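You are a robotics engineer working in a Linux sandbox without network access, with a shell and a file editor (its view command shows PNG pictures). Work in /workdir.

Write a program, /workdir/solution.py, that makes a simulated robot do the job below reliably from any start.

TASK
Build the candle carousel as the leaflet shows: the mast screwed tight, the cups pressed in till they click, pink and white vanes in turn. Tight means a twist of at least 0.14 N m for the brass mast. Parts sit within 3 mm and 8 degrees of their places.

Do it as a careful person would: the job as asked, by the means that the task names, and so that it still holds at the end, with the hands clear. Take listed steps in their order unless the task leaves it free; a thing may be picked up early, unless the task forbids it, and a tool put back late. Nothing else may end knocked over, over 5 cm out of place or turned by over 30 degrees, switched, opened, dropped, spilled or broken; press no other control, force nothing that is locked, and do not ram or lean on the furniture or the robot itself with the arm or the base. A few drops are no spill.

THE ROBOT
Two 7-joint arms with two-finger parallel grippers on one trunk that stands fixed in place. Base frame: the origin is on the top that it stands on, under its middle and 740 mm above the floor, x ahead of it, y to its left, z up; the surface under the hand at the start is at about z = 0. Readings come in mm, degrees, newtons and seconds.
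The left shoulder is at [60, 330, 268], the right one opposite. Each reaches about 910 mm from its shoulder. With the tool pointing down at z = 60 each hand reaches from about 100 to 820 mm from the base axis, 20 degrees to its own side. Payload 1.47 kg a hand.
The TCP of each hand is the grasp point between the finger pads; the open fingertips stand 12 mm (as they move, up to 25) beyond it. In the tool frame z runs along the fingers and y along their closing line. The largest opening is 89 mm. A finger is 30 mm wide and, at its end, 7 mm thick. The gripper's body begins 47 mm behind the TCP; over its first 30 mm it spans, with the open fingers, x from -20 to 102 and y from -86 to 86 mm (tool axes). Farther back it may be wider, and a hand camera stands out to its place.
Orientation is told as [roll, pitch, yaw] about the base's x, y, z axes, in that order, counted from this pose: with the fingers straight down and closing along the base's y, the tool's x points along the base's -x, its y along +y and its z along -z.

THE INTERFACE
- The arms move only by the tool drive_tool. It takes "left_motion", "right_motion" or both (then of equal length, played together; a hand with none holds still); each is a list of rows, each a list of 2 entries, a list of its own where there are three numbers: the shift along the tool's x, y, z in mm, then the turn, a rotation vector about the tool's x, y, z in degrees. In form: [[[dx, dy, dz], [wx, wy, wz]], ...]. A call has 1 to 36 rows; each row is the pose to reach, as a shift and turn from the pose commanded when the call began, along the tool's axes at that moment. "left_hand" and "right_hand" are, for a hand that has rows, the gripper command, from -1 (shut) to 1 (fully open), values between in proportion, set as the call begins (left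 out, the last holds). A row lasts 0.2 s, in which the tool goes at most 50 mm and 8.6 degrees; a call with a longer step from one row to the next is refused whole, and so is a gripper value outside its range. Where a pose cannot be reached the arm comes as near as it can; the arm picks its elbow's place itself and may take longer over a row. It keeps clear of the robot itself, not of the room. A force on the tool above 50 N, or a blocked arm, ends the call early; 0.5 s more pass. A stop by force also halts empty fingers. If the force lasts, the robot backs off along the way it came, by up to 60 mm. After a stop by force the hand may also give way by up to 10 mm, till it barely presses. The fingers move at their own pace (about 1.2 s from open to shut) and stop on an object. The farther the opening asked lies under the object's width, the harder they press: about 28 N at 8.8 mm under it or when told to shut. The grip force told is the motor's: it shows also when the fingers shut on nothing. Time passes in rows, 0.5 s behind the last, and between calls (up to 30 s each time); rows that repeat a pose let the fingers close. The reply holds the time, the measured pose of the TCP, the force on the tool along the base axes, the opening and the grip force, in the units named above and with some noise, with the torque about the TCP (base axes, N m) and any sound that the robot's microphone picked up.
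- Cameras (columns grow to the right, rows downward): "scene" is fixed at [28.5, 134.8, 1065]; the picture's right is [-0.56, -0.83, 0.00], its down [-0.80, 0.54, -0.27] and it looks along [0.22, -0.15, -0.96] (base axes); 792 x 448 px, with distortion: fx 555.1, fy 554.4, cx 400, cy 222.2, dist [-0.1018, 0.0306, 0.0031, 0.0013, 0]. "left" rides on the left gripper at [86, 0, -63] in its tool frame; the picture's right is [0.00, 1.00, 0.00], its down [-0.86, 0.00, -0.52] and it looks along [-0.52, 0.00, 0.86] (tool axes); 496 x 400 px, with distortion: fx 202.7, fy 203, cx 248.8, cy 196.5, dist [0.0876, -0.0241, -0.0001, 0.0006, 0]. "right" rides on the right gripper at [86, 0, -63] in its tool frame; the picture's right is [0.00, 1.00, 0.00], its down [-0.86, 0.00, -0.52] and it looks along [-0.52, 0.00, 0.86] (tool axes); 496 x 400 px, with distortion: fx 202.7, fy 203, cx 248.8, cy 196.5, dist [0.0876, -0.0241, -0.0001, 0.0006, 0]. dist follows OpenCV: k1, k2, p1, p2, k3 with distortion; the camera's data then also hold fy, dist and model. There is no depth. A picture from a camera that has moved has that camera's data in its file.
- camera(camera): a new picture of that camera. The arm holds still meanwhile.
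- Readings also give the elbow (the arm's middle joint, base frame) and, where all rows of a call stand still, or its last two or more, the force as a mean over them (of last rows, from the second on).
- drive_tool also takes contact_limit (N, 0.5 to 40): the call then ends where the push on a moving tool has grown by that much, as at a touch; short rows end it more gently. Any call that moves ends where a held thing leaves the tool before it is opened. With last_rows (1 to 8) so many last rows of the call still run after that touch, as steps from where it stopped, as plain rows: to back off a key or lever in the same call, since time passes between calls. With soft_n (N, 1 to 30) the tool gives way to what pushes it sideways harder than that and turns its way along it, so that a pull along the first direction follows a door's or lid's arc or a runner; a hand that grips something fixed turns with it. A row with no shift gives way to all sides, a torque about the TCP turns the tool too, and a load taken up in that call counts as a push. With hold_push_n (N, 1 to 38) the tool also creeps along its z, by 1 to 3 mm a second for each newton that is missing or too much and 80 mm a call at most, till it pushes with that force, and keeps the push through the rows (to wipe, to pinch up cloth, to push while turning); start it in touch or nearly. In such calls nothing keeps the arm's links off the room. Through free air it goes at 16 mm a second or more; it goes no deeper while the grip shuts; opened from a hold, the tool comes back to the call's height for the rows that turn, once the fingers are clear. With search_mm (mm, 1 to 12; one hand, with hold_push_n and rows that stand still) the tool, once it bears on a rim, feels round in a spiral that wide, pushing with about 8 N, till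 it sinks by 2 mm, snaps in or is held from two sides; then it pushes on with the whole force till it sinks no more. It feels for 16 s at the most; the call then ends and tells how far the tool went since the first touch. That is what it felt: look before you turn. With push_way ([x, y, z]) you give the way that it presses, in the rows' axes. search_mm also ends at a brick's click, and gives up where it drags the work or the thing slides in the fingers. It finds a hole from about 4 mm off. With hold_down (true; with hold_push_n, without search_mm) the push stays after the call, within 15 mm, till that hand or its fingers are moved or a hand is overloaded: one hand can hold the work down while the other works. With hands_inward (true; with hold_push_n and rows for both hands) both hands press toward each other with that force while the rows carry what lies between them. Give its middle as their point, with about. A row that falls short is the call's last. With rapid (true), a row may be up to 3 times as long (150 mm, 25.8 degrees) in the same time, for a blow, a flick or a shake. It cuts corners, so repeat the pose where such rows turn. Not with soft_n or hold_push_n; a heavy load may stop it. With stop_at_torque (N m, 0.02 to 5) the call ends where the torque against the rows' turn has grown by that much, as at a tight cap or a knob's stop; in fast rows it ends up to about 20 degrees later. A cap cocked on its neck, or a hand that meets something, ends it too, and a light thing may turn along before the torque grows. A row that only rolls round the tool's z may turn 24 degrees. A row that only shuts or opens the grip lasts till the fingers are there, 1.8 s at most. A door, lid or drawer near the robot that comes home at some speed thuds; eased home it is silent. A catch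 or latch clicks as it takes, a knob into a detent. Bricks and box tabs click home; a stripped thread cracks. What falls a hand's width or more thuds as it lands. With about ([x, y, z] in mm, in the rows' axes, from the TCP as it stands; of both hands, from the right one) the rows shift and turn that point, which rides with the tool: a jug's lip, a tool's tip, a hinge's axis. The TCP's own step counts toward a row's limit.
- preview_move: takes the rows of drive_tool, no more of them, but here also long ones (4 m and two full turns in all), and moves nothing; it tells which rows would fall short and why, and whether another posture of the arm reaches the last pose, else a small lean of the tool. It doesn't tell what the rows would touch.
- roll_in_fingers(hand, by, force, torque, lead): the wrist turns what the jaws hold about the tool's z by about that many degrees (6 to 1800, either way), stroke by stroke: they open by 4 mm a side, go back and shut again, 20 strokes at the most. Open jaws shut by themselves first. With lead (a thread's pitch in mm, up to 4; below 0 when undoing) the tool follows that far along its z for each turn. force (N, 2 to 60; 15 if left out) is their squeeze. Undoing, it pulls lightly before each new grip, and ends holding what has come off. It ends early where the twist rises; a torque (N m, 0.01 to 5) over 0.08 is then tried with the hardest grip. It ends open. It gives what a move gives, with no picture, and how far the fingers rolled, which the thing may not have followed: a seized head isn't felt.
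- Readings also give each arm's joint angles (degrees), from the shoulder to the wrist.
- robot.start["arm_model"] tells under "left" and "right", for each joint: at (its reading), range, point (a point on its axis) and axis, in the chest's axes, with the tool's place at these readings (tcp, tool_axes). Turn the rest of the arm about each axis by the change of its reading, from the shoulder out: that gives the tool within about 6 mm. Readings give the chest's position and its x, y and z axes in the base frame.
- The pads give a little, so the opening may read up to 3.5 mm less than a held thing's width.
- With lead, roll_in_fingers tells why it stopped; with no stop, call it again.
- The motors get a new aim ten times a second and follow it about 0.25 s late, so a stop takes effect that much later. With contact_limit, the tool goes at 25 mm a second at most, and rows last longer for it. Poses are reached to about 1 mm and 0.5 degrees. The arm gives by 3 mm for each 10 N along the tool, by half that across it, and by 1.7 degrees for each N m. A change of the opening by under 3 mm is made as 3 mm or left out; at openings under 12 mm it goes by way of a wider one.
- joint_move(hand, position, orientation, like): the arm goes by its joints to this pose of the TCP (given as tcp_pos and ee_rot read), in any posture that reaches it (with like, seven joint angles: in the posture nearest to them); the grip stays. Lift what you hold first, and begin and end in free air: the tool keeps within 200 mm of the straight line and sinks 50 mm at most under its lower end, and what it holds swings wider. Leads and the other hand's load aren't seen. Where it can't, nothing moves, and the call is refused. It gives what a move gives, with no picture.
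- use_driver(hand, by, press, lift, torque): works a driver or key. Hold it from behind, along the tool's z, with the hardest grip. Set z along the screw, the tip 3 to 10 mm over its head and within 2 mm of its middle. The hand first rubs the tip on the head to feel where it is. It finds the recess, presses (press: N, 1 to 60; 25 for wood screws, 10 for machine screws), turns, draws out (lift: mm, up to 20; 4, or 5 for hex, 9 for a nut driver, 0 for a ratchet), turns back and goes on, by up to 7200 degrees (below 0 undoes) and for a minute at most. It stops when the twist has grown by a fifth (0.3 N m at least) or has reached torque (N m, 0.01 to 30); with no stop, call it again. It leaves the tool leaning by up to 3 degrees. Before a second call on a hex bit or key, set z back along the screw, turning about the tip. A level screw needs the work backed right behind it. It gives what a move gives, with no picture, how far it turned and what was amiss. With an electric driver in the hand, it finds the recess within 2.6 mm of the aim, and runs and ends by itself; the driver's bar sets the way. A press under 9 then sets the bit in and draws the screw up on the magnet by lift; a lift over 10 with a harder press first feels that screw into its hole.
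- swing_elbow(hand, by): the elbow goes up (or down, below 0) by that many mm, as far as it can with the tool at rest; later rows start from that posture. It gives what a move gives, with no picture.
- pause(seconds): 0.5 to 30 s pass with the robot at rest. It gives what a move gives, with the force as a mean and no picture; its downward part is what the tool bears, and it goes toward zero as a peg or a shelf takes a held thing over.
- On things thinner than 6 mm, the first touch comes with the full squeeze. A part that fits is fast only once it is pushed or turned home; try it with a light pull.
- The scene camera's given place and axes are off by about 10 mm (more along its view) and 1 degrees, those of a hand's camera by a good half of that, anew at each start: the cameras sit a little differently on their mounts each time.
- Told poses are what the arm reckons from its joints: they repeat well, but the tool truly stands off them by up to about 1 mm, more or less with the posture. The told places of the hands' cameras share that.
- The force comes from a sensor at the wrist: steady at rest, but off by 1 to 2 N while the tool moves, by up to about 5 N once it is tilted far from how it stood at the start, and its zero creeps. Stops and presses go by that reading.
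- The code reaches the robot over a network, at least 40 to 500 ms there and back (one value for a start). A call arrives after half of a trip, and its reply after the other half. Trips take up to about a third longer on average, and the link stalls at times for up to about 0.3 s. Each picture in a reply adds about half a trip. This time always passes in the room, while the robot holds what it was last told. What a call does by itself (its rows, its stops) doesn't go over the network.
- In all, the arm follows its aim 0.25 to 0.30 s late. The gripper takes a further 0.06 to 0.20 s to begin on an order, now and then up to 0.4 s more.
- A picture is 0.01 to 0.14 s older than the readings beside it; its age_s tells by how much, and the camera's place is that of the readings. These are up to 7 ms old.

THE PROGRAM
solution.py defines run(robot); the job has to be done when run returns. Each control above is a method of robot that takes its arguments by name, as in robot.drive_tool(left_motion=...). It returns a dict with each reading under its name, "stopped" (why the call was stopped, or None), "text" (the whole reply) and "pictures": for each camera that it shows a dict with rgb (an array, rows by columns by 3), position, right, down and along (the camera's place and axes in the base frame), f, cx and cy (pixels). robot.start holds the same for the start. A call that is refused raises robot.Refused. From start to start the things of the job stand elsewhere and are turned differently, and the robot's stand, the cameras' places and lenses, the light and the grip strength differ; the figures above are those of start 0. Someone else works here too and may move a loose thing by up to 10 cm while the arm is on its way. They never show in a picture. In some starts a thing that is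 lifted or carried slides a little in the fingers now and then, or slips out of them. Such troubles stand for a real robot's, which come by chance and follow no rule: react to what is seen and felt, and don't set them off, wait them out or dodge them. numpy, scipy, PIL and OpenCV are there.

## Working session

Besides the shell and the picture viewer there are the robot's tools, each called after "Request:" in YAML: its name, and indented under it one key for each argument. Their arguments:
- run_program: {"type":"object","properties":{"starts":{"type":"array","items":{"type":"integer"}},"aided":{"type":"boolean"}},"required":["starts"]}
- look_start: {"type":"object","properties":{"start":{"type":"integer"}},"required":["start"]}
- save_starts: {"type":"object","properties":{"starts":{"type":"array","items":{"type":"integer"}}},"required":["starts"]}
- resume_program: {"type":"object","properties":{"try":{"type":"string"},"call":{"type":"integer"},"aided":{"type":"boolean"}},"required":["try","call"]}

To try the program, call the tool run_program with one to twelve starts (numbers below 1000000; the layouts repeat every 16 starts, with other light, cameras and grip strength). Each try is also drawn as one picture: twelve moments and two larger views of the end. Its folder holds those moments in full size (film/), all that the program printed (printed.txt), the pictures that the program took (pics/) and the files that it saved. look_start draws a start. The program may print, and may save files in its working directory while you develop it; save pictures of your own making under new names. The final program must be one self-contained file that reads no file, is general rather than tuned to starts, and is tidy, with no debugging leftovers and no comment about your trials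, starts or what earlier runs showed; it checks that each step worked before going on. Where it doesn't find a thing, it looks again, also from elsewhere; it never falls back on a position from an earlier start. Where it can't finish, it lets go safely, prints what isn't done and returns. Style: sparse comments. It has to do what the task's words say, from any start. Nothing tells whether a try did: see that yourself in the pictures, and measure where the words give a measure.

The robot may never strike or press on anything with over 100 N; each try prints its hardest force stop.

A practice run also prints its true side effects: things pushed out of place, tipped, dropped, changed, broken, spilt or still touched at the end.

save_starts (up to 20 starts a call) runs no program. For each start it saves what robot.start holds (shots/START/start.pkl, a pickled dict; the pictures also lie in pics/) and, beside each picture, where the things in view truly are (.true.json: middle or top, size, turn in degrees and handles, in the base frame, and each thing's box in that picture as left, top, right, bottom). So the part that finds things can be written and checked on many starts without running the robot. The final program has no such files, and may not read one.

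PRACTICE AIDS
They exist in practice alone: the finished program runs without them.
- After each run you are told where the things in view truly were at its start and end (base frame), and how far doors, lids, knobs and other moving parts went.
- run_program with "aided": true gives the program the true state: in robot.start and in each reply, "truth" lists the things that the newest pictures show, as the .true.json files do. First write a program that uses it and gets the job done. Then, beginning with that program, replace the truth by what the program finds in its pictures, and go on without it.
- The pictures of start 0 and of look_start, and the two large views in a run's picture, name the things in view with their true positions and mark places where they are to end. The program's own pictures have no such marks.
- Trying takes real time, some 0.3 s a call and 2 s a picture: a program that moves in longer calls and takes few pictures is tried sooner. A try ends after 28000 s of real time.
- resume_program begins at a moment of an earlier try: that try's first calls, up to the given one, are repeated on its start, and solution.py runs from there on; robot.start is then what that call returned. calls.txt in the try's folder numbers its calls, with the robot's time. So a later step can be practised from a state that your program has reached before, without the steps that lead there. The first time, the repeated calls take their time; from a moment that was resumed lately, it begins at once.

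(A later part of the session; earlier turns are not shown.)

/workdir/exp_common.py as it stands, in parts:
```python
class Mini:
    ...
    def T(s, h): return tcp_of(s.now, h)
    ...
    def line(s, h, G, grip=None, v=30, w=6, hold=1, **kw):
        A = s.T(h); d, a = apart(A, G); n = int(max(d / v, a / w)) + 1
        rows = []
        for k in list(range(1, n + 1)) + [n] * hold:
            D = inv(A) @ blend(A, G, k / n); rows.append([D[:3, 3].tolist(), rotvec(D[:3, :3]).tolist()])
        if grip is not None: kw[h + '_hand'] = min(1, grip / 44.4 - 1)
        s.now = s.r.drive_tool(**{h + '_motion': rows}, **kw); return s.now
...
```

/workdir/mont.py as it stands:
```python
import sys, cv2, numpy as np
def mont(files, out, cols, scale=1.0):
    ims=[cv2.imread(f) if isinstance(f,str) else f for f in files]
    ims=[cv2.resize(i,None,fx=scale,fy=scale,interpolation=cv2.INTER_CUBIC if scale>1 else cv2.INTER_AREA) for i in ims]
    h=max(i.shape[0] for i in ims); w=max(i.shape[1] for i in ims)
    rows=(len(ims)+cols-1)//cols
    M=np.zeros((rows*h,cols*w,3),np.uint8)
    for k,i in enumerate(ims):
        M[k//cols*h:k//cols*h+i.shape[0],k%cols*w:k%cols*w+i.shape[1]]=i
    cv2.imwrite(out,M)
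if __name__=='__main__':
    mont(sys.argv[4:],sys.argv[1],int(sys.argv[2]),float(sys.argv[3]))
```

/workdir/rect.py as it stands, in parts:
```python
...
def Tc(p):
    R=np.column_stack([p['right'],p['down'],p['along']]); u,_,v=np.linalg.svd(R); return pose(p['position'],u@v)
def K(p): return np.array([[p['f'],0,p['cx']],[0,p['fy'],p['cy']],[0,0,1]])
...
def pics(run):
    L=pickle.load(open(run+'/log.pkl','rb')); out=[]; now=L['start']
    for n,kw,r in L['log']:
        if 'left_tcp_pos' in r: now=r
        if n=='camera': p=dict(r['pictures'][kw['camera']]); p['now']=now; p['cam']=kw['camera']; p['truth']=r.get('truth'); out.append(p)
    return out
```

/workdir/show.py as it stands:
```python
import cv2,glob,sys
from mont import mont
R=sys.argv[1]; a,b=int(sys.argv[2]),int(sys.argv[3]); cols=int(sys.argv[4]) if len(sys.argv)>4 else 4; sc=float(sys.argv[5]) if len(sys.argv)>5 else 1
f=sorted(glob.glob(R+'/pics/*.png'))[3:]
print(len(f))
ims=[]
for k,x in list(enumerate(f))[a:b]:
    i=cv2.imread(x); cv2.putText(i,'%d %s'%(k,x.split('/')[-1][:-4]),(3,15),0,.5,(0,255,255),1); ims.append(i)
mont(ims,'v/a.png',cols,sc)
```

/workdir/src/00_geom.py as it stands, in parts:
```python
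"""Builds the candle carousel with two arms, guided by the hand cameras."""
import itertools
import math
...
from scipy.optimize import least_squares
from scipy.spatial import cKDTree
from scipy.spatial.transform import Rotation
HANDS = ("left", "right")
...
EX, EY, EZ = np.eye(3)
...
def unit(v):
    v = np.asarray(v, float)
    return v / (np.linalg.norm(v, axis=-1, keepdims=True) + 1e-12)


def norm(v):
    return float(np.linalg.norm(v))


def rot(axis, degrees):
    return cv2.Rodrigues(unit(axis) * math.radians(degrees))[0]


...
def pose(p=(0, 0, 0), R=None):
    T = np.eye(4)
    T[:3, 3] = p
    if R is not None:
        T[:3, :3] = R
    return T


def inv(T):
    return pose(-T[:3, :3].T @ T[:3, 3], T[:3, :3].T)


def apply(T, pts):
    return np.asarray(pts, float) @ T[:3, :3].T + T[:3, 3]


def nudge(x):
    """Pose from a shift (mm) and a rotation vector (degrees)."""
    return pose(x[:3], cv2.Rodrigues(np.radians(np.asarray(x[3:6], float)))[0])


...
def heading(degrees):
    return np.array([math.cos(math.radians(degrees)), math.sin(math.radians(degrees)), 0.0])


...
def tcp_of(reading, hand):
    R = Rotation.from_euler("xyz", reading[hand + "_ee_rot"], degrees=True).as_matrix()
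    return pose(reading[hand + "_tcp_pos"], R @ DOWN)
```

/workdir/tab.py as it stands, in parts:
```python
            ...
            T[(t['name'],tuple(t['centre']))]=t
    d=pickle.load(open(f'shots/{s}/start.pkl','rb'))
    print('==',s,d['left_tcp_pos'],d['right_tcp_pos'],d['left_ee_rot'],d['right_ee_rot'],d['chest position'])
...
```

Request:
run_program:
  starts: [3,9,12,14]
  aided: true

```text
start 3: the program ran to its end; ended at 132 s after 81 calls; force stops 0; side effects: none; picture: runs/007_start3/film.png
truly, at the start (base frame, mm): carousel base middle [413.0, 22.0, 17.0], turned -175.0 degrees; toadstool deck middle [436.0, 292.0, 28.0], turned -92.0 degrees; red chime candle middle [335.0, 317.0, 39.0], turned -92.0 degrees; red chime candle middle [334.0, 277.0, 39.0], turned -92.0 degrees; red chime candle middle [333.0, 237.0, 39.0], turned -92.0 degrees; red chime candle middle [331.0, 197.0, 39.0], turned -92.0 degrees; rotor hub middle [553.0, -287.0, 34.0], turned 104.0 degrees; pink vane middle [416.0, -275.0, 24.0], turned -169.0 degrees; white vane middle [598.0, -212.0, 8.0], turned -21.0 degrees; pink vane middle [244.0, -320.0, 16.0], turned -134.0 degrees; white vane middle [213.0, -95.0, 12.0], turned -144.0 degrees; pink vane middle [331.0, -201.0, 20.0], turned 52.0 degrees; white vane middle [333.0, -344.0, 8.0], turned -128.0 degrees; brass mast middle [440.0, 204.0, 92.0], turned -92.0 degrees; brass candle cup middle [291.0, 405.0, 13.0], turned 56.0 degrees; brass candle cup middle [225.0, -6.0, 13.0], turned -47.0 degrees
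truly, at the end (base frame, mm): carousel base middle [413.0, 22.0, 17.0], turned -175.0 degrees; toadstool deck middle [436.0, 292.0, 28.0], turned -92.0 degrees; red chime candle middle [335.0, 317.0, 39.0], turned -92.0 degrees; red chime candle middle [334.0, 277.0, 39.0], turned -92.0 degrees; red chime candle middle [333.0, 237.0, 39.0], turned -92.0 degrees; red chime candle middle [331.0, 197.0, 39.0], turned -92.0 degrees; rotor hub middle [553.0, -287.0, 34.0], turned 104.0 degrees; pink vane middle [416.0, -275.0, 24.0], turned -169.0 degrees; white vane middle [598.0, -212.0, 8.0], turned -21.0 degrees; pink vane middle [244.0, -320.0, 16.0], turned -134.0 degrees; white vane middle [213.0, -95.0, 12.0], turned -144.0 degrees; pink vane middle [331.0, -201.0, 20.0], turned 52.0 degrees; white vane middle [333.0, -344.0, 8.0], turned -128.0 degrees; brass mast middle [440.0, 204.0, 92.0], turned -92.0 degrees; brass candle cup middle [225.0, -6.0, 13.0], turned -47.0 degrees; brass candle cup middle [193.0, 255.0, 13.0], turned -49.0 degrees

start 9: the program ran to its end; ended at 142 s after 89 calls; force stops 0; side effects: none; picture: runs/007_start9/film.png
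truly, at the start (base frame, mm): carousel base middle [359.0, 253.0, 17.0], turned -84.0 degrees; toadstool deck middle [176.0, 459.0, 16.0], turned 48.0 degrees; red chime candle middle [351.0, 566.0, 39.0], turned -92.0 degrees; red chime candle middle [350.0, 526.0, 39.0], turned -92.0 degrees; red chime candle middle [349.0, 486.0, 39.0], turned -92.0 degrees; red chime candle middle [348.0, 446.0, 39.0], turned -92.0 degrees; rotor hub middle [127.0, 37.0, 46.0], turned 60.0 degrees; pink vane middle [583.0, -83.0, 8.0], turned -63.0 degrees; white vane middle [282.0, -115.0, 12.0], turned 156.0 degrees; pink vane middle [178.0, -90.0, 24.0], turned 160.0 degrees; white vane middle [191.0, 228.0, 12.0], turned -111.0 degrees; pink vane middle [277.0, -42.0, 24.0], turned 179.0 degrees; white vane middle [433.0, -110.0, 12.0], turned -111.0 degrees; brass mast middle [456.0, 453.0, 92.0], turned -92.0 degrees; brass candle cup middle [203.0, 368.0, 13.0], turned -64.0 degrees; brass candle cup middle [174.0, 619.0, 13.0], turned -93.0 degrees
truly, at the end (base frame, mm): carousel base middle [359.0, 253.0, 17.0], turned -84.0 degrees; toadstool deck middle [176.0, 459.0, 16.0], turned 48.0 degrees; red chime candle middle [351.0, 566.0, 39.0], turned -92.0 degrees; red chime candle middle [350.0, 526.0, 39.0], turned -92.0 degrees; red chime candle middle [349.0, 486.0, 39.0], turned -92.0 degrees; red chime candle middle [348.0, 446.0, 39.0], turned -92.0 degrees; rotor hub middle [127.0, 37.0, 46.0], turned 60.0 degrees; pink vane middle [583.0, -83.0, 8.0], turned -63.0 degrees; white vane middle [282.0, -115.0, 12.0], turned 156.0 degrees; pink vane middle [178.0, -90.0, 24.0], turned 160.0 degrees; white vane middle [191.0, 228.0, 12.0], turned -111.0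 degrees; pink vane middle [277.0, -42.0, 24.0], turned 179.0 degrees; white vane middle [433.0, -110.0, 12.0], turned -111.0 degrees; brass mast middle [456.0, 453.0, 92.0], turned -92.0 degrees; brass candle cup middle [203.0, 368.0, 13.0], turned -64.0 degrees; brass candle cup middle [174.0, 619.0, 13.0], turned -93.0 degrees

start 12: the program ran to its end; ended at 144 s after 91 calls; force stops 0; side effects: none; picture: runs/007_start12/film.png
truly, at the start (base frame, mm): carousel base middle [381.0, -48.0, 17.0], turned -105.0 degrees; toadstool deck middle [254.0, 329.0, 16.0], turned -50.0 degrees; red chime candle middle [331.0, 237.0, 39.0], turned -90.0 degrees; red chime candle middle [331.0, 197.0, 39.0], turned -90.0 degrees; red chime candle middle [331.0, 157.0, 39.0], turned -90.0 degrees; red chime candle middle [331.0, 117.0, 39.0], turned -90.0 degrees; rotor hub middle [263.0, -354.0, 46.0], turned -110.0 degrees; pink vane middle [442.0, -219.0, 35.0], turned 51.0 degrees; white vane middle [384.0, -150.0, 15.0], turned 1.0 degrees; pink vane middle [435.0, -438.0, 12.0], turned -98.0 degrees; white vane middle [182.0, -195.0, 16.0], turned 142.0 degrees; pink vane middle [333.0, -251.0, 24.0], turned 25.0 degrees; white vane middle [551.0, -329.0, 8.0], turned 42.0 degrees; brass mast middle [439.0, 127.0, 92.0], turned -90.0 degrees; brass candle cup middle [218.0, -52.0, 13.0], turned -138.0 degrees; brass candle cup middle [178.0, 10.0, 13.0], turned -125.0 degrees
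truly, at the end (base frame, mm): carousel base middle [381.0, -48.0, 17.0], turned -105.0 degrees; toadstool deck middle [254.0, 329.0, 16.0], turned -50.0 degrees; red chime candle middle [331.0, 237.0, 39.0], turned -90.0 degrees; red chime candle middle [331.0, 197.0, 39.0], turned -90.0 degrees; red chime candle middle [331.0, 157.0, 39.0], turned -90.0 degrees; red chime candle middle [331.0, 117.0, 39.0], turned -90.0 degrees; rotor hub middle [263.0, -354.0, 46.0], turned -110.0 degrees; pink vane middle [442.0, -219.0, 35.0], turned 51.0 degrees; white vane middle [384.0, -150.0, 15.0], turned 1.0 degrees; pink vane middle [435.0, -438.0, 12.0], turned -98.0 degrees; white vane middle [182.0, -195.0, 16.0], turned 142.0 degrees; pink vane middle [333.0, -251.0, 24.0], turned 25.0 degrees; white vane middle [551.0, -329.0, 8.0], turned 42.0 degrees; brass mast middle [439.0, 127.0, 92.0], turned -90.0 degrees; brass candle cup middle [88.0, 189.0, 13.0], turned -180.0 degrees; brass candle cup middle [183.0, 128.0, 13.0], turned 67.0 degrees

start 14: the program ran to its end; ended at 138 s after 81 calls; force stops 0; side effects: none; picture: runs/007_start14/film.png
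truly, at the start (base frame, mm): carousel base middle [360.0, -55.0, 17.0], turned -89.0 degrees; toadstool deck middle [436.0, 251.0, 28.0], turned -88.0 degrees; red chime candle middle [333.0, 271.0, 39.0], turned -88.0 degrees; red chime candle middle [334.0, 231.0, 39.0], turned -88.0 degrees; red chime candle middle [336.0, 191.0, 39.0], turned -88.0 degrees; red chime candle middle [337.0, 151.0, 39.0], turned -88.0 degrees; rotor hub middle [261.0, -210.0, 46.0], turned -157.0 degrees; pink vane middle [518.0, -369.0, 8.0], turned 101.0 degrees; white vane middle [202.0, -387.0, 16.0], turned -140.0 degrees; pink vane middle [396.0, -266.0, 24.0], turned 50.0 degrees; white vane middle [357.0, -238.0, 31.0], turned -101.0 degrees; pink vane middle [345.0, -371.0, 24.0], turned -78.0 degrees; white vane middle [409.0, -471.0, 15.0], turned -177.0 degrees; brass mast middle [444.0, 164.0, 92.0], turned -88.0 degrees; brass candle cup middle [136.0, 143.0, 13.0], turned 109.0 degrees; brass candle cup middle [308.0, 74.0, 13.0], turned 176.0 degrees
truly, at the end (base frame, mm): carousel base middle [360.0, -55.0, 17.0], turned -89.0 degrees; toadstool deck middle [436.0, 251.0, 28.0], turned -88.0 degrees; red chime candle middle [333.0, 271.0, 39.0], turned -88.0 degrees; red chime candle middle [334.0, 231.0, 39.0], turned -88.0 degrees; red chime candle middle [336.0, 191.0, 39.0], turned -88.0 degrees; red chime candle middle [337.0, 151.0, 39.0], turned -88.0 degrees; rotor hub middle [261.0, -210.0, 46.0], turned -157.0 degrees; pink vane middle [518.0, -369.0, 8.0], turned 101.0 degrees; white vane middle [202.0, -387.0, 16.0], turned -140.0 degrees; pink vane middle [396.0, -266.0, 24.0], turned 50.0 degrees; white vane middle [357.0, -238.0, 31.0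], turned -101.0 degrees; pink vane middle [345.0, -371.0, 24.0], turned -78.0 degrees; white vane middle [409.0, -471.0, 15.0], turned -177.0 degrees; brass mast middle [444.0, 164.0, 92.0], turned -88.0 degrees; brass candle cup middle [136.0, 143.0, 13.0], turned 109.0 degrees; brass candle cup middle [308.0, 74.0, 13.0], turned 176.0 degrees
```

```bash
cd /workdir; ls -l --time-style=full-iso runs/*/log.pkl; R=$(ls -d runs/*start14 | tail -1); python3 show.py $R 0 30 6 0.66
```

```text
-rw-r--r-- 1 agent agent  7176486 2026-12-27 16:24:05.063042542 +0000 runs/004_start0/log.pkl
-rw-r--r-- 1 agent agent 13867035 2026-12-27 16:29:20.315054064 +0000 runs/005_start0/log.pkl
-rw-r--r-- 1 agent agent 15923976 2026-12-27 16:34:09.483064633 +0000 runs/006_start0/log.pkl
-rw-r--r-- 1 agent agent 20479665 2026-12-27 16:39:19.787075974 +0000 runs/007_start12/log.pkl
-rw-r--r-- 1 agent agent 18654297 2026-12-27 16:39:06.959075505 +0000 runs/007_start14/log.pkl
-rw-r--r-- 1 agent agent 18657630 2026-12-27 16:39:08.203075551 +0000 runs/007_start3/log.pkl
-rw-r--r-- 1 agent agent 20471747 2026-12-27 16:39:18.787075937 +0000 runs/007_start9/log.pkl
27
```

View /workdir/v/a.png

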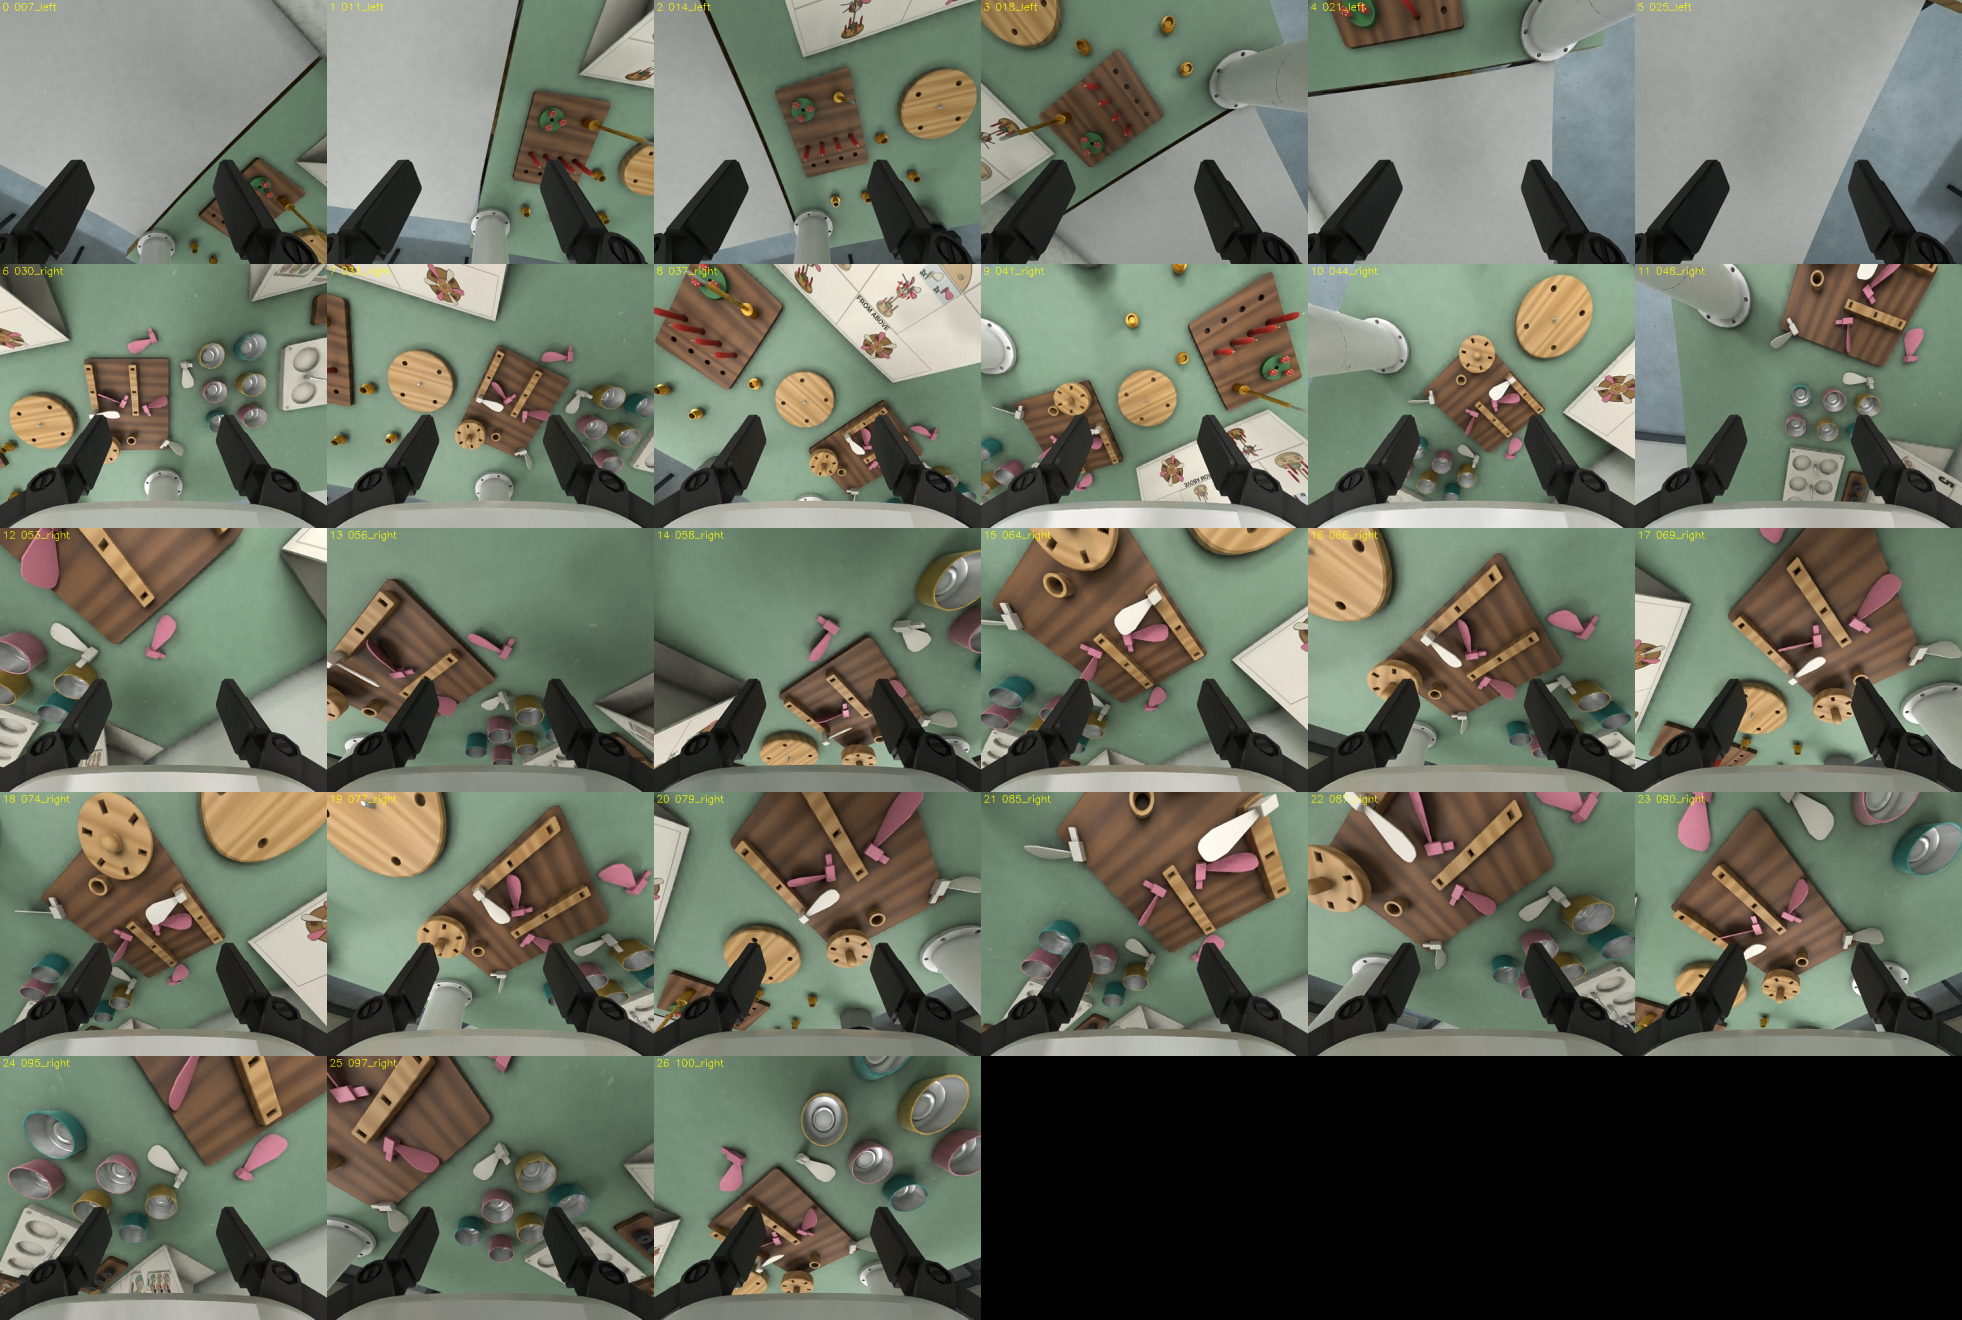

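```bash
cd /workdir; cat > colstat.py <<'E'
exec(open('rect.py').read())
import glob,json
def norm_img(rgb):
    L=np.log(cv2.GaussianBlur(rgb.astype(np.float32),(0,0),0.7)+4)
    a=L[...,0]-L[...,1];b=L[...,2]-L[...,1];l=L[...,1]
    m=(a<-0.1)&(a>-0.5)&(b<-0.03)&(b>-0.4)&(l>np.log(55))
    if m.mean()<0.05: return None
    c=[np.median(a[m]),np.median(b[m]),np.median(l[m])]
    return a-c[0],b-c[1],l-c[2],c
S={}
H=np.zeros((600,900,4))
items=[]
for s in range(16):
    st=pickle.load(open(f'shots/{s}/start.pkl','rb'))
    for h in HANDS: items.append(st['pictures'][h])
for r in glob.glob('runs/007*')+['runs/005_start0']: items+=pics(r)[::2]
H2=np.zeros((600,900,4))
cs=[]
for p in items:
    n=norm_img(p['rgb'])
    if n is None: continue
    a,b,l,c=n; cs.append(c)
    g=cv2.GaussianBlur(l,(0,0),1); e=np.hypot(cv2.Sobel(g,-1,1,0),cv2.Sobel(g,-1,0,1))<0.35
    e&=l>-1.4
    x=np.clip(((a[e]+0.8)*300).astype(int),0,899);y=np.clip(((0.6-b[e])*300).astype(int),0,599)
    np.add.at(H,(y,x),np.c_[p['rgb'][e][:,::-1],np.ones(e.sum())])
    e2=a[e]>0.1
    x=np.clip(((a[e]+0.8)*300).astype(int),0,899);y=np.clip(((1-(l[e]+a[e]))*200).astype(int),0,599)
    np.add.at(H2,(y,x),np.c_[p['rgb'][e][:,::-1],np.ones(e.sum())])
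cs=np.array(cs);print(cs.mean(0),cs.min(0),cs.max(0))
def im(H,ys,f):
    H=cv2.GaussianBlur(H,(0,0),1)
    w=np.clip(np.log1p(H[...,3:]*3)/5,0,1); I=(H[...,:3]/(H[...,3:]+1e-6))*w+(1-w)*np.array([255,255,255])
    d=np.log(H[...,3]+1e-3)
    I=I.astype(np.uint8).copy()
    for lv in (1,3,5):
        c,_=cv2.findContours((d>lv).astype(np.uint8),cv2.RETR_LIST,cv2.CHAIN_APPROX_NONE);cv2.drawContours(I,c,-1,(0,0,0),1)
    for v in np.arange(-.8,2.2,.2): cv2.putText(I,'%.1f'%v,(int((v+.8)*300),12),0,.4,(255,0,0));cv2.line(I,(int((v+.8)*300),0),(int((v+.8)*300),600),(255,200,200))
    for v in ys: cv2.putText(I,'%.1f'%v,(0,int(f(v))),0,.4,(255,0,0));cv2.line(I,(0,int(f(v))),(900,int(f(v))),(255,200,200))
    return I
mont([im(H,np.arange(-1.4,.6,.2),lambda v:(.6-v)*300),im(H2,np.arange(-1.8,1,.2),lambda v:(1-v)*200)],'v/a.png',2)
E
python3 colstat.py
```

```text
[-0.20439027 -0.18199219  4.8871264 ] [-0.2768426  -0.22692728  4.5912437 ] [-0.14040184 -0.11019278  5.168972  ]
```

View /workdir/v/a.png

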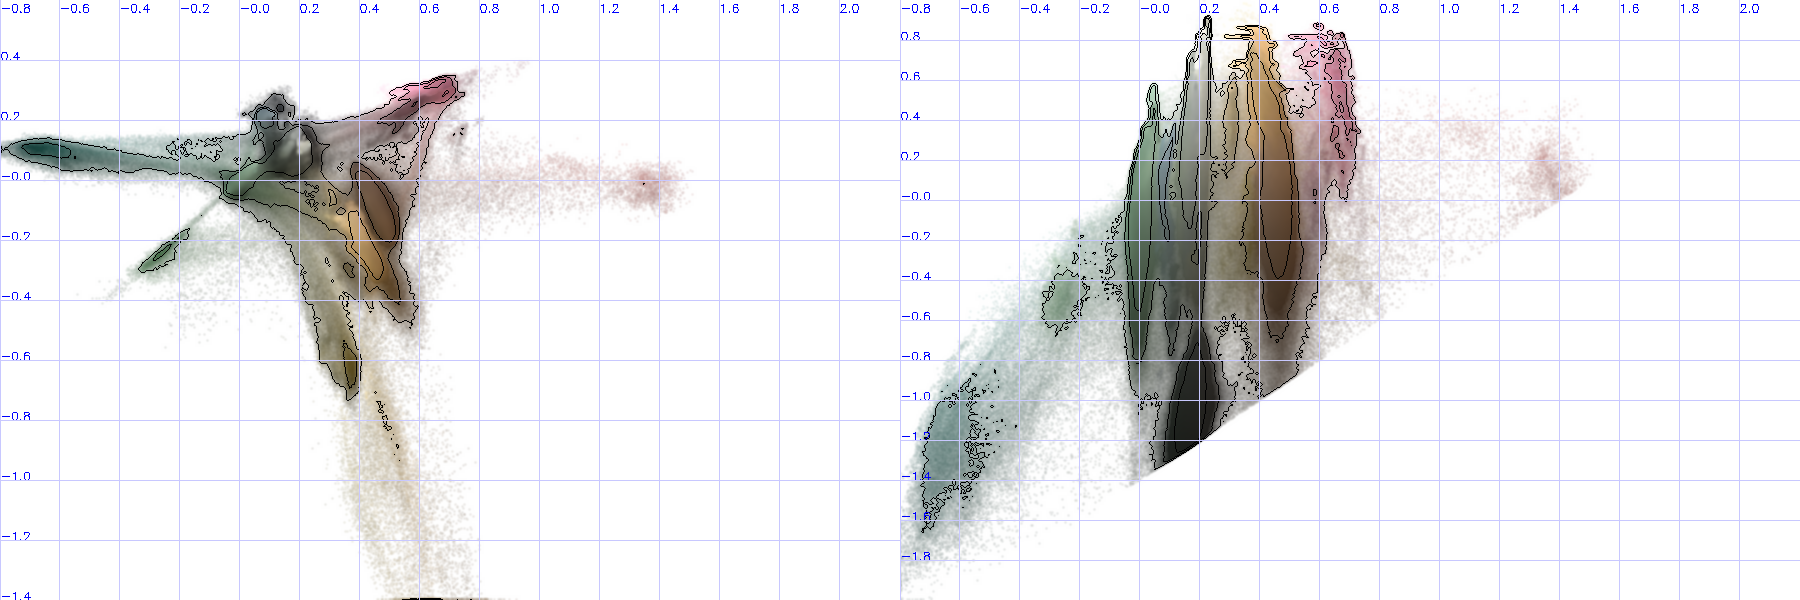

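```bash
cd /workdir; sed -i 's/^from scipy.spatial import cKDTree/from scipy.spatial import ConvexHull/; /^from scipy.optimize/d' src/00_geom.py
cat > src/20_shapes.py <<'E'


# ---------------------------------------------------------------- shapes

class Piece:
    """A convex solid of one colour."""

    def __init__(self, vertices, colour=None):
        self.vertices, self.colour = np.asarray(vertices, float), colour
        self.hull = ConvexHull(self.vertices)
        self.planes = np.unique(self.hull.equations.round(4), axis=0)
        self.low, self.high = self.vertices.min(0), self.vertices.max(0)

    def distance(self, pts):
        return (pts @ self.planes[:, :3].T + self.planes[:, 3]).max(1)

    def surface(self, spacing):
        pts = []
        for a, b, c in self.vertices[self.hull.simplices]:
            n = int(max(norm(a - b), norm(b - c), norm(c - a)) / spacing * 1.5) + 1
            u, v = np.nonzero(np.add.outer(np.arange(n + 1), np.arange(n + 1)) <= n)
            pts.append(a + np.outer(u / n, b - a) + np.outer(v / n, c - a))
        pts = np.concatenate([self.vertices] + pts)
        return pts[np.unique(np.floor(pts / spacing), axis=0, return_index=True)[1]]


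class Shape:
    """Convex pieces, and flat dark marks (holes, slots) on faces that look along +z."""

    def __init__(self, pieces, marks=(), period=360, spacing=4.0):
        self.pieces, self.marks, self.period, self.spacing = pieces, marks, period, spacing
        corners = np.concatenate([p.vertices for p in pieces])
        self.low, self.high = corners.min(0), corners.max(0)
        self.centre = (self.low + self.high) / 2
        self.radius = np.linalg.norm(corners - self.centre, axis=1).max()
        self.colours = sorted({p.colour for p in pieces if p.colour})

    @functools.cached_property
    def points(self):
        return np.concatenate([p.surface(self.spacing) for p in self.pieces])

    def distance(self, pts, reach=20.0):
        out = np.full(len(pts), reach)
        for p in self.pieces:
            near = np.flatnonzero(((pts > p.low - reach) & (pts < p.high + reach)).all(1))
            out[near] = np.minimum(out[near], p.distance(pts[near]))
        return out


def box(x, y, z, colour=None):
    return Piece(list(itertools.product(x, y, z)), colour)


def ring(r, z, at=(0, 0), sides=24):
    a = np.arange(sides) * 2 * math.pi / sides
    return np.column_stack([at[0] + r * np.cos(a), at[1] + r * np.sin(a), np.full(sides, float(z))])


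def turned(profile, colour=None, at=(0, 0), sides=24):
    return Piece(np.concatenate([ring(r, z, at, sides) for r, z in profile]), colour)


def slab(length, width, height, corner, colour):
    outline = [(sx * (length / 2 - corner + corner * math.cos(a)), sy * (width / 2 - corner + corner * math.sin(a)))
               for sx in (-1, 1) for sy in (-1, 1) for a in (0, 0.52, 1.05, 1.57)]
    return Piece([(x, y, z) for x, y in outline for z in (0, height)], colour)


BASE_TOP, HOLE_RADIUS, BOSS_TOP, MAST_TOP = 18.0, 58.0, 30.0, 160.0
CUP_SHOULDER, CUP_FLOOR, CUP_TOP = 10.0, 12.0, 26.0
HUB_FACE, SLOT_RADIUS, PEG_LENGTH = 42.0, 30.0, 15.0
BLADE = pose([0, 0, 13.0], rot(EX, 30))
BLADE_EDGE = [(6, 5.0), (42, 14.0), (50, 14.5), (58, 12.5), (64, 7.0), (66, 2.0)]


def vane(colour):
    """Origin under the block, the peg toward -z and the blade toward +x."""
    blade = apply(BLADE, [(u, s * v, w) for u, v in BLADE_EDGE for s in (-1, 1) for w in (-1, 1)])
    return Shape([box((-6, 6), (-6, 6), (0, 20), colour), box((-4, 4), (-1.75, 1.75), (-PEG_LENGTH, 0), colour),
                  Piece(blade, colour)], spacing=3)


def leaflet(width, length, lean):
    rise = heading(lean)[[0, 2, 1]] * length
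    sheet = [p + [t, y, 0] for p in (np.zeros(3), rise) for y in (-width / 2, width / 2) for t in (0, 3)]
    stand = [(x, y, z) for x, z in ((4, 0), (rise[0] + 30, 0), (rise[0], rise[2] - 4)) for y in (-0.4 * width, 0.4 * width)]
    return Shape([Piece(sheet, "white"), Piece(stand)], spacing=25)


SLOT = np.array([(SLOT_RADIUS + x, y, HUB_FACE) for x, y in ((-4.7, -2.7), (4.7, -2.7), (4.7, 2.7), (-4.7, 2.7))])
TOADSTOOLS = [20 * heading(a)[:2] for a in (0, 120, 240)]
SHAPES = {
    "base": Shape([turned([(80, 0), (80, BASE_TOP - 1), (79, BASE_TOP)], "wood", sides=72), turned([(3, BASE_TOP), (3, 33)])],
                  [ring(5.5, BASE_TOP, HOLE_RADIUS * heading(a)) for a in (0, 90, 180, 270)], 90, 12),
    "mast": Shape([turned([(12, 0), (12, BOSS_TOP)], "brass"), turned([(4, BOSS_TOP), (4, 135)], "brass", sides=16),
                   turned([(4, 135), (2, MAST_TOP - 5), (0.5, MAST_TOP)], sides=12)], period=0),
    "deck": Shape([turned([(29, 0), (29, 12)], "green", sides=48)]
                  + [turned([(8, 24), (7, 28), (3, 32)], "red", at, 12) for at in TOADSTOOLS]
                  + [turned([(2.5, 12), (2.5, 24)], None, at, 6) for at in TOADSTOOLS], period=120),
    "cup": Shape([turned([(5, 0), (5, CUP_SHOULDER)], "brass"), turned([(15, CUP_SHOULDER), (15, 12)], "brass", sides=32),
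                  turned([(9, 12), (9, CUP_TOP)], "brass")], period=0, spacing=3),
    "candle": Shape([turned([(6.5, 0), (6.5, 65), (1, 73)], "red")], period=0),
    "hub": Shape([turned([(40, 26), (40, HUB_FACE)], "wood", sides=60), turned([(8, 0), (8, 26)], "brass"),
                  turned([(8, HUB_FACE), (8, 61), (6.5, 65), (3, 67.5)], "wood")],
                 [SLOT @ rot(EZ, a).T for a in range(0, 360, 60)], 60, 5),
    "pink vane": vane("pink"),
    "white vane": vane("white"),
    "candle tray": Shape([slab(250, 180, 12, 8, "walnut")], period=180, spacing=20),
    "vane tray": Shape([slab(270, 210, 12, 8, "walnut"), box((-15, 120), (75, 93), (12, 24), "wood"),
                        box((-15, 120), (-33, -15), (12, 24), "wood")], spacing=20),
    "leaflet": leaflet(360, 280, 55),
}


def finger_swing(gap):
    return math.asin((gap / 2 - 8.9) / 55)


def finger_tip(gap):
    """How far the fingertips stand beyond the TCP."""
    return 55 * math.cos(finger_swing(gap)) - 30


@functools.lru_cache(maxsize=None)
def fingers(gap):
    inner, tip, swing = gap / 2, finger_tip(gap), finger_swing(gap)
    bulge = [(35 + r * math.sin(swing + a), -91 + r * math.cos(swing + a)) for r, a in ((61, 0.25), (55, 0.52), (28, 0.9))]
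    link = [(inner + 1, tip - 41), (inner + 15, tip - 39), (12, -76), (35, -100)] + bulge
    pieces = []
    for s in (-1, 1):
        pieces += [box((-15.5, 15.5), (s * inner, s * (inner + 7.5)), (tip - 41, tip)),
                   box((-8.5, 8.5), (s * (inner + 7.5), s * (inner + 14)), (tip - 41, tip - 8))]
    links = [Piece([(x, s * y, z) for y, z in link for x in (-15, 15)]) for s in (-1, 1)]
    return Shape(pieces, spacing=4), Shape(links, spacing=11)


def hand_body(camera):
    """Palm, wrist and camera in the tool frame; camera is that camera's pose there."""
    palm = [(sx * x, sy * y, z) for x, y, z in ((19, 47, -47), (38, 50, -110), (38, 40, -150)) for sx in (-1, 1) for sy in (-1, 1)]
    eye = apply(camera, list(itertools.product((-17, 17), (-17, 17), (-30, 5))))
    arm = [p + d for p in (apply(camera, [0, 0, -15]), np.array([30.0, 0, -125])) for d in itertools.product((-9, 9), repeat=3)]
    return Shape([Piece(palm), turned([(46, -150), (46, -270)], sides=12), Piece(eye), Piece(arm)], spacing=13)
E
sed -i 's/^import itertools/import functools\nimport itertools/' src/00_geom.py
cat > src/30_vision.py <<'E'


# ---------------------------------------------------------------- seeing

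def ramp(x, start, end):
    return np.clip((x - start) / (end - start), 0, 1)


def band(x, low, high, soft):
    return np.minimum(ramp(x, low - soft, low + soft), ramp(x, high + soft, high - soft))


def colour_score(name, a, b, light):
    """0..1 from log(R/G), log(B/G) and log(G), all taken against the green mat."""
    grain = b + 1.7 * (a - 0.4)
    terms = {
        "mat": lambda: (band(0.83 * a + 0.55 * b, -0.13, 0.085, 0.03), band(0.83 * b - 0.55 * a, -0.08, 0.08, 0.03)),
        "white": lambda: (band(0.83 * a + 0.55 * b, 0.095, 0.32, 0.03), band(0.83 * b - 0.55 * a, -0.085, 0.08, 0.03),
                          ramp(light, -0.85, -0.6)),
        "pink": lambda: (band(a, 0.36, 1.1, 0.08), ramp(b - 0.12 * a, 0.06, 0.14), ramp(light, -1.5, -1.2)),
        "red": lambda: (ramp(a, 0.7, 0.95), band(b, -0.35, 0.22, 0.06)),
        "brass": lambda: (band(a, 0.17, 1.0, 0.06), ramp(b, -0.42, -0.62)),
        "wood": lambda: (band(a, 0.23, 0.75, 0.06), ramp(grain, -0.06, -0.14), band(b, -0.58, -0.05, 0.04)),
        "walnut": lambda: (band(a, 0.29, 0.68, 0.06), ramp(grain, -0.15, -0.07), ramp(b, 0.15, 0.07), ramp(light, 0.25, 0.1)),
        "green": lambda: (ramp(a, -0.08, -0.17), ramp(b, -0.06, -0.15)),
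        "black": lambda: (ramp(light, -0.55, -0.8), band(a, 0.0, 0.33, 0.04), band(b, -0.04, 0.35, 0.04)),
    }
    return functools.reduce(np.minimum, terms[name]()).astype(np.float32)


def sample(image, uv):
    uv = np.asarray(uv, np.float32)
    return cv2.remap(image, uv[..., 0], uv[..., 1], cv2.INTER_LINEAR, borderMode=cv2.BORDER_REPLICATE)


class Eye:
    """What is learnt about one camera: its mounting error and its colour cast."""

    def __init__(self):
        self.fix = np.eye(4)
        self.cast = np.array([-0.2, -0.18, 4.9])


class View:
    def __init__(self, picture, eye, tool=None, gap=None):
        axes = np.column_stack([picture["right"], picture["down"], picture["along"]])
        self.told = pose(picture["position"], Rotation.from_matrix(axes).as_matrix())
        self.eye, self.tool, self.gap = eye, tool, gap
        self.rgb = np.asarray(picture["rgb"], np.uint8)
        self.size = np.array(self.rgb.shape[1::-1])
        self.focal = np.array([picture["f"], picture.get("fy", picture["f"])], float)
        self.middle = np.array([picture["cx"], picture["cy"]], float)
        self.dist = np.array(picture.get("dist", np.zeros(5)), float)
        self.scores, self.weight = {}, 1.0
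        tones = self.tones()[::3, ::3].reshape(-1, 3)
        cast = eye.cast
        for width in (0.11, 0.07, 0.05):
            mat = (np.abs(tones[:, :2] - cast[:2]) < width).all(1) & (tones[:, 2] > 4)
            if mat.mean() < 0.08:
                break
            cast = np.median(tones[mat], axis=0)
        self.cast = eye.cast = cast
        self.blind = self.own_hand()

    @property
    def camera(self):
        return self.told @ self.eye.fix

    def tones(self):
        log = np.log(cv2.GaussianBlur(self.rgb.astype(np.float32), (0, 0), 0.7) + 4)
        log[..., 0] -= log[..., 1]
        log[..., 2] -= log[..., 1]
        return log[..., [0, 2, 1]]

    def score(self, name):
        """The colour's score for each pixel, 0 to 255."""
        if name not in self.scores:
            a, b, light = np.moveaxis(self.tones() - self.cast.astype(np.float32), 2, 0)
            self.scores[name] = (255 * colour_score(name, a, b, light)).astype(np.uint8)
        return self.scores[name]

    def own_hand(self):
        blind = np.zeros(self.rgb.shape[:2], np.uint8)
        if self.tool is not None:
            pads, links = fingers(round(self.gap))
            zone = cv2.dilate(self.draw(pads.pieces + links.pieces, self.tool), np.ones((31, 31), np.uint8))
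            dark = cv2.morphologyEx((self.score("black") > 110).astype(np.uint8), cv2.MORPH_OPEN, np.ones((3, 3), np.uint8))
            blind = cv2.morphologyEx(dark & zone, cv2.MORPH_CLOSE, np.ones((5, 5), np.uint8))
            blind |= cv2.erode(self.draw(links.pieces, self.tool), np.ones((21, 21), np.uint8))
            blind |= self.draw([box((-19, 23), (-50, 50), (-60, -45))], self.tool)
        return cv2.dilate(blind, np.ones((3, 3), np.uint8))

    def pixels(self, flat):
        k1, k2, p1, p2, k3 = self.dist
        x, y = np.clip(flat[..., 0], -5, 5), np.clip(flat[..., 1], -5, 5)
        r = np.minimum(x * x + y * y, 2.6)
        grow = 1 + r * (k1 + r * (k2 + r * k3))
        bent = [x * grow + 2 * p1 * x * y + p2 * (r + 2 * x * x), y * grow + p1 * (r + 2 * y * y) + 2 * p2 * x * y]
        return np.stack(bent, -1) * self.focal + self.middle

    def flatten(self, pts):
        local = apply(inv(self.camera), pts)
        return local[..., :2] / np.maximum(local[..., 2:], 1), local[..., 2]

    def project(self, pts):
        return self.pixels(self.flatten(pts)[0])

    def shows(self, uv, border=3):
        inside = ((uv > border) & (uv < self.size - 1 - border)).all(-1)
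        col, row = np.moveaxis(np.clip(uv + 0.5, 0, self.size - 1).astype(int), -1, 0)
        return inside & (self.blind[row, col] == 0)

    def on_plane(self, uv, z):
        K = np.array([[self.focal[0], 0, self.middle[0]], [0, self.focal[1], self.middle[1]], [0, 0, 1]])
        flat = cv2.undistortPoints(np.asarray(uv, float).reshape(-1, 1, 2), K, self.dist)[:, 0]
        rays = np.column_stack([flat, np.ones(len(flat))]) @ self.camera[:3, :3].T
        origin = self.camera[:3, 3]
        return origin + rays * ((z - origin[2]) / np.minimum(rays[:, 2:], -0.05))

    def draw(self, pieces, T):
        mask = np.zeros(self.rgb.shape[:2], np.uint8)
        steps = np.linspace(0, 1, 6)[:, None, None]
        for piece in pieces:
            flat, depth = self.flatten(apply(T, piece.vertices))
            if depth.max() > 5:
                hull = cv2.convexHull(flat.astype(np.float32))[:, 0]
                edge = (hull + steps * (np.roll(hull, -1, 0) - hull)).transpose(1, 0, 2).reshape(-1, 2)
                cv2.fillPoly(mask, [np.round(self.pixels(edge) * 8).astype(np.int32)], 1, shift=3)
        return mask


def outline(view, shape, T):
    """Points of the shape's silhouette and marks, with outward picture normals and colours."""
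    loops = []
    facing = np.dot(T[:3, 2], unit(view.camera[:3, 3] - T[:3, 3])) > 0.45
    for vertices, colour in [(p.vertices, p.colour) for p in shape.pieces] + [(m, "mark") for m in shape.marks if facing]:
        flat, depth = view.flatten(apply(T, vertices))
        if depth.min() > 10:
            order = cv2.convexHull(flat.astype(np.float32), returnPoints=False)[:, 0]
            corners = flat[order] * view.focal[0]
            sides = np.roll(corners, -1, 0) - corners
            loops.append((vertices[order], depth[order], corners, sides, unit(sides[:, ::-1] * [1, -1]), colour))
    found = [(np.zeros((0, 3)), np.zeros((0, 2)), np.zeros(0, "U8"))]
    for loop in loops:
        vertices, depth, corners, sides, normals, colour = loop
        if colour is None:
            continue
        run = np.concatenate([[0], np.cumsum(np.linalg.norm(sides, axis=1))])
        at = np.arange(0.9, run[-1], max(2.0, run[-1] / 260))
        i = np.searchsorted(run, at) - 1
        j, s = (i + 1) % len(corners), (at - run[i]) / (run[i + 1] - run[i])
        spots = corners[i] + s[:, None] * sides[i] + 1.2 * normals[i]
        free = np.ones(len(at), bool)
        for other in loops:
            if other is not loop and other[5] != "mark":
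                above = other[0][:, 2].min() >= vertices[:, 2].max() - 0.01
                below = other[0][:, 2].min() < vertices[:, 2].min() - 0.01
                if colour == "mark" and not above or facing and below and other[5] not in (colour, None):
                    continue
                free &= (spots @ other[4].T - (other[2] * other[4]).sum(1)).max(1) > 0
        s = s * depth[i] / (s * depth[i] + (1 - s) * depth[j])
        pts = vertices[i] + s[:, None] * (vertices[j] - vertices[i])
        found.append((pts[free], normals[i][free], np.full(free.sum(), colour, "U8")))
    return [np.concatenate(part) for part in zip(*found)]


def find_edges(view, shape, T, reach):
    """Model points, normals and the pixels where their edges are seen, and how many were looked for."""
    pts, normals, colours = outline(view, shape, T)
    uv = view.project(apply(T, pts))
    seen = view.shows(uv - 2 * normals) & view.shows(uv + 2.5 * normals)
    pts, normals, colours, uv = pts[seen], normals[seen], colours[seen], uv[seen]
    if not len(pts):
        return pts, normals, uv, 0
    steps = np.arange(-reach - 2, reach + 2.1, 0.5)
    lines = uv[:, None] + steps[:, None] * normals[:, None]
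    rgb = sample(view.rgb, lines).astype(np.float32)
    inside = np.zeros(lines.shape[:2], np.float32)
    for colour in set(colours):
        rows = colours == colour
        if colour == "mark":
            inside[rows] = -2.2 * np.log(rgb[rows, :, 0] + 10)
        else:
            inside[rows] = sample(view.score(colour), lines[rows]) / 255
    drop = (inside[:, 1:-7] + inside[:, 2:-6] - inside[:, 6:-2] - inside[:, 7:-1]) / 2
    change = np.linalg.norm(rgb[:, 3:-5] - rgb[:, 5:-3], axis=2)
    merit = np.minimum(drop, 1) * np.sqrt(change + 2) * (1 - 0.4 * (steps[4:-4] / reach) ** 2)
    best, rows = merit.argmax(1), np.arange(len(pts))
    window = rgb[rows[:, None], best[:, None] + np.arange(9)]
    axis = window[:, :2].mean(1) - window[:, -2:].mean(1)
    slope = np.maximum(((window[:, :-1] - window[:, 1:]) * axis[:, None]).sum(2), 0) ** 2
    offset = steps[4:-4][best] + slope @ np.arange(-1.75, 2, 0.5) / (slope.sum(1) + 1e-6)
    hit = uv + offset[:, None] * normals
    good = (drop[rows, best] > 0.35) & view.shows(hit + 2 * normals)
    return pts[good], normals[good], hit[good], len(pts)


class Thing:
    def __init__(self, kind, T):
        self.kind, self.shape, self.T = kind, SHAPES[kind], T
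        self.quality, self.placed = 0.0, False

    @property
    def centre(self):
        return apply(self.T, self.shape.centre)

    @property
    def upright(self):
        return self.T[2, 2] > 0.97


FREE = (30, 30, 30, 25, 25, 25)
STANDING = (30, 30, 0.02, 0.02, 0.02, 25)


def fit(things, views, loose=FREE, axes=np.eye(3), reaches=(7, 4, 2.5, 2), eyes=()):
    """Moves the things, and the mounts of these eyes, till their outlines lie on the edges seen.

    loose tells how far each may move along and about the given axes (mm and degrees).
    """
    count = 6 * (len(things) + len(eyes))
    stiffness = np.concatenate([np.resize(loose, 6 * len(things)), np.tile([4, 4, 4, 0.7, 0.7, 0.7], len(eyes))]) ** -2.0
    moved = np.zeros(count)
    for reach in reaches:
        edges = [(k, v, find_edges(v, t.shape, t.T, reach)) for k, t in enumerate(things) for v in views]
        for _ in range(3):
            H, g = np.diag(stiffness), stiffness * moved
            for k, view, (pts, normals, hit, _) in edges:
                if not len(pts):
                    continue
                world, camera = apply(things[k].T, pts), view.camera
                flat, depth = view.flatten(world)
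                miss = ((view.pixels(flat) - hit) * normals).sum(1)
                pull = np.column_stack([normals, -(normals * flat).sum(1)]) * (view.focal[0] / depth)[:, None]
                J = np.zeros((len(pts), count))
                outer = pull @ camera[:3, :3].T
                J[:, 6 * k:6 * k + 6] = np.hstack([outer @ axes, np.radians(np.cross(world - things[k].centre, outer)) @ axes])
                if view.eye in eyes:
                    e = 6 * (len(things) + eyes.index(view.eye))
                    J[:, e:e + 6] = -np.hstack([pull, np.radians(np.cross(apply(inv(camera), world), pull))])
                weight = view.weight / (1 + (miss / (0.25 * reach)) ** 2)
                H += J.T @ (J * weight[:, None])
                g += J.T @ (miss * weight)
            step = -np.linalg.solve(H, g)
            moved += step
            for k, thing in enumerate(things):
                d = step[6 * k:6 * k + 6]
                thing.T = pose(thing.centre) @ nudge(np.concatenate([axes @ d[:3], axes @ d[3:]])) @ pose(-thing.centre) @ thing.T
            for k, eye in enumerate(eyes, len(things)):
                eye.fix = eye.fix @ nudge(step[6 * k:6 * k + 6])
    for thing in things:
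        thing.quality = support(thing, views)


def support(thing, views, slack=1.0):
    """The share of the outline that lies on an edge of the right colour."""
    hits, total = 0.0, 12.0
    for view in views:
        pts, normals, hit, count = find_edges(view, thing.shape, thing.T, 2.5)
        miss = ((view.project(apply(thing.T, pts)) - hit) * normals).sum(1)
        hits, total = hits + np.exp(-0.5 * (miss / slack) ** 2).sum(), total + count
    return hits / total
E
cat > off.py <<'E'
import glob as _g
for _f in sorted(_g.glob('/workdir/src/*.py')): exec(compile(open(_f).read(),_f,'exec'))
import pickle,time,glob,sys,json
from mont import mont
np.set_printoptions(suppress=True,precision=2,linewidth=170)
def load(run, eyes=None):
    L=pickle.load(open(run+'/log.pkl','rb')); now=L['start']; eyes=eyes or {h:Eye() for h in HANDS}; out=[]
    for k,(n,kw,r) in enumerate(L['log']):
        if 'left_tcp_pos' in r: now=r
        if n=='camera':
            h=kw['camera']; v=View(r['pictures'][h],eyes[h],tcp_of(now,h),now[h+'_finger_gap']); v.hand=h; v.now=now; v.call=k+1; v.truth=r.get('truth'); out.append(v)
    return L['start'],eyes,out
def overlay(v,things,zoom=1,crop=None,edges=True,gain=1.2):
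    im=(255*(v.rgb[...,::-1]/255.)**(1/gain)).astype(np.uint8)
    o=np.zeros(2)
    if crop is not None:
        c=v.project(crop[0]); r=crop[1]; o=np.clip(np.round(c-r),0,v.size-2*r).astype(int); im=im[o[1]:o[1]+2*r,o[0]:o[0]+2*r]
    im=cv2.resize(im,None,fx=zoom,fy=zoom,interpolation=cv2.INTER_CUBIC)
    for t in things:
        p,n,c=outline(v,t.shape,t.T)
        if len(p)==0: continue
        for u in v.project(apply(t.T,p)):
            u=(u-o+.5)*zoom-.5
            if abs(u).max()<5000: cv2.circle(im,(int(round(u[0])),int(round(u[1]))),0 if zoom<3 else 1,(255,0,0),-1)
    return im
def wire(v,pieces,T,im,col=(0,0,255)):
    for p in pieces:
        c,_=cv2.findContours(v.draw([p],T),cv2.RETR_LIST,cv2.CHAIN_APPROX_NONE); cv2.drawContours(im,c,-1,col,1)
    return im
PAL=dict(mat=(0,90,0),white=(255,255,255),pink=(255,100,255),red=(0,0,255),brass=(0,220,255),wood=(90,160,220),walnut=(30,50,110),green=(0,255,0))
def classes(v):
    im=np.zeros(v.rgb.shape,np.uint8)+60
    for k,c in PAL.items(): im[v.score(k)>127]=c
    im[v.blind>0]=(120,0,0); return im
E
python3 - <<'E'
exec(open('off.py').read())
st,eyes,V=load('runs/007_start14')
st2,e2,V2=load('runs/007_start9')
st3,e3,V3=load('runs/006_start0')
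L=[V[3],V[16],V[24],V2[2],V2[14],V3[1]]
a=[v.rgb[...,::-1].copy() for v in L]
for v,i in zip(L,a):
    p,l=fingers(round(v.gap)); wire(v,p.pieces+l.pieces,v.tool,i)
mont(a+[classes(v) for v in L],'v/a.png',6,.66)
E
```

```text
(no output)
```

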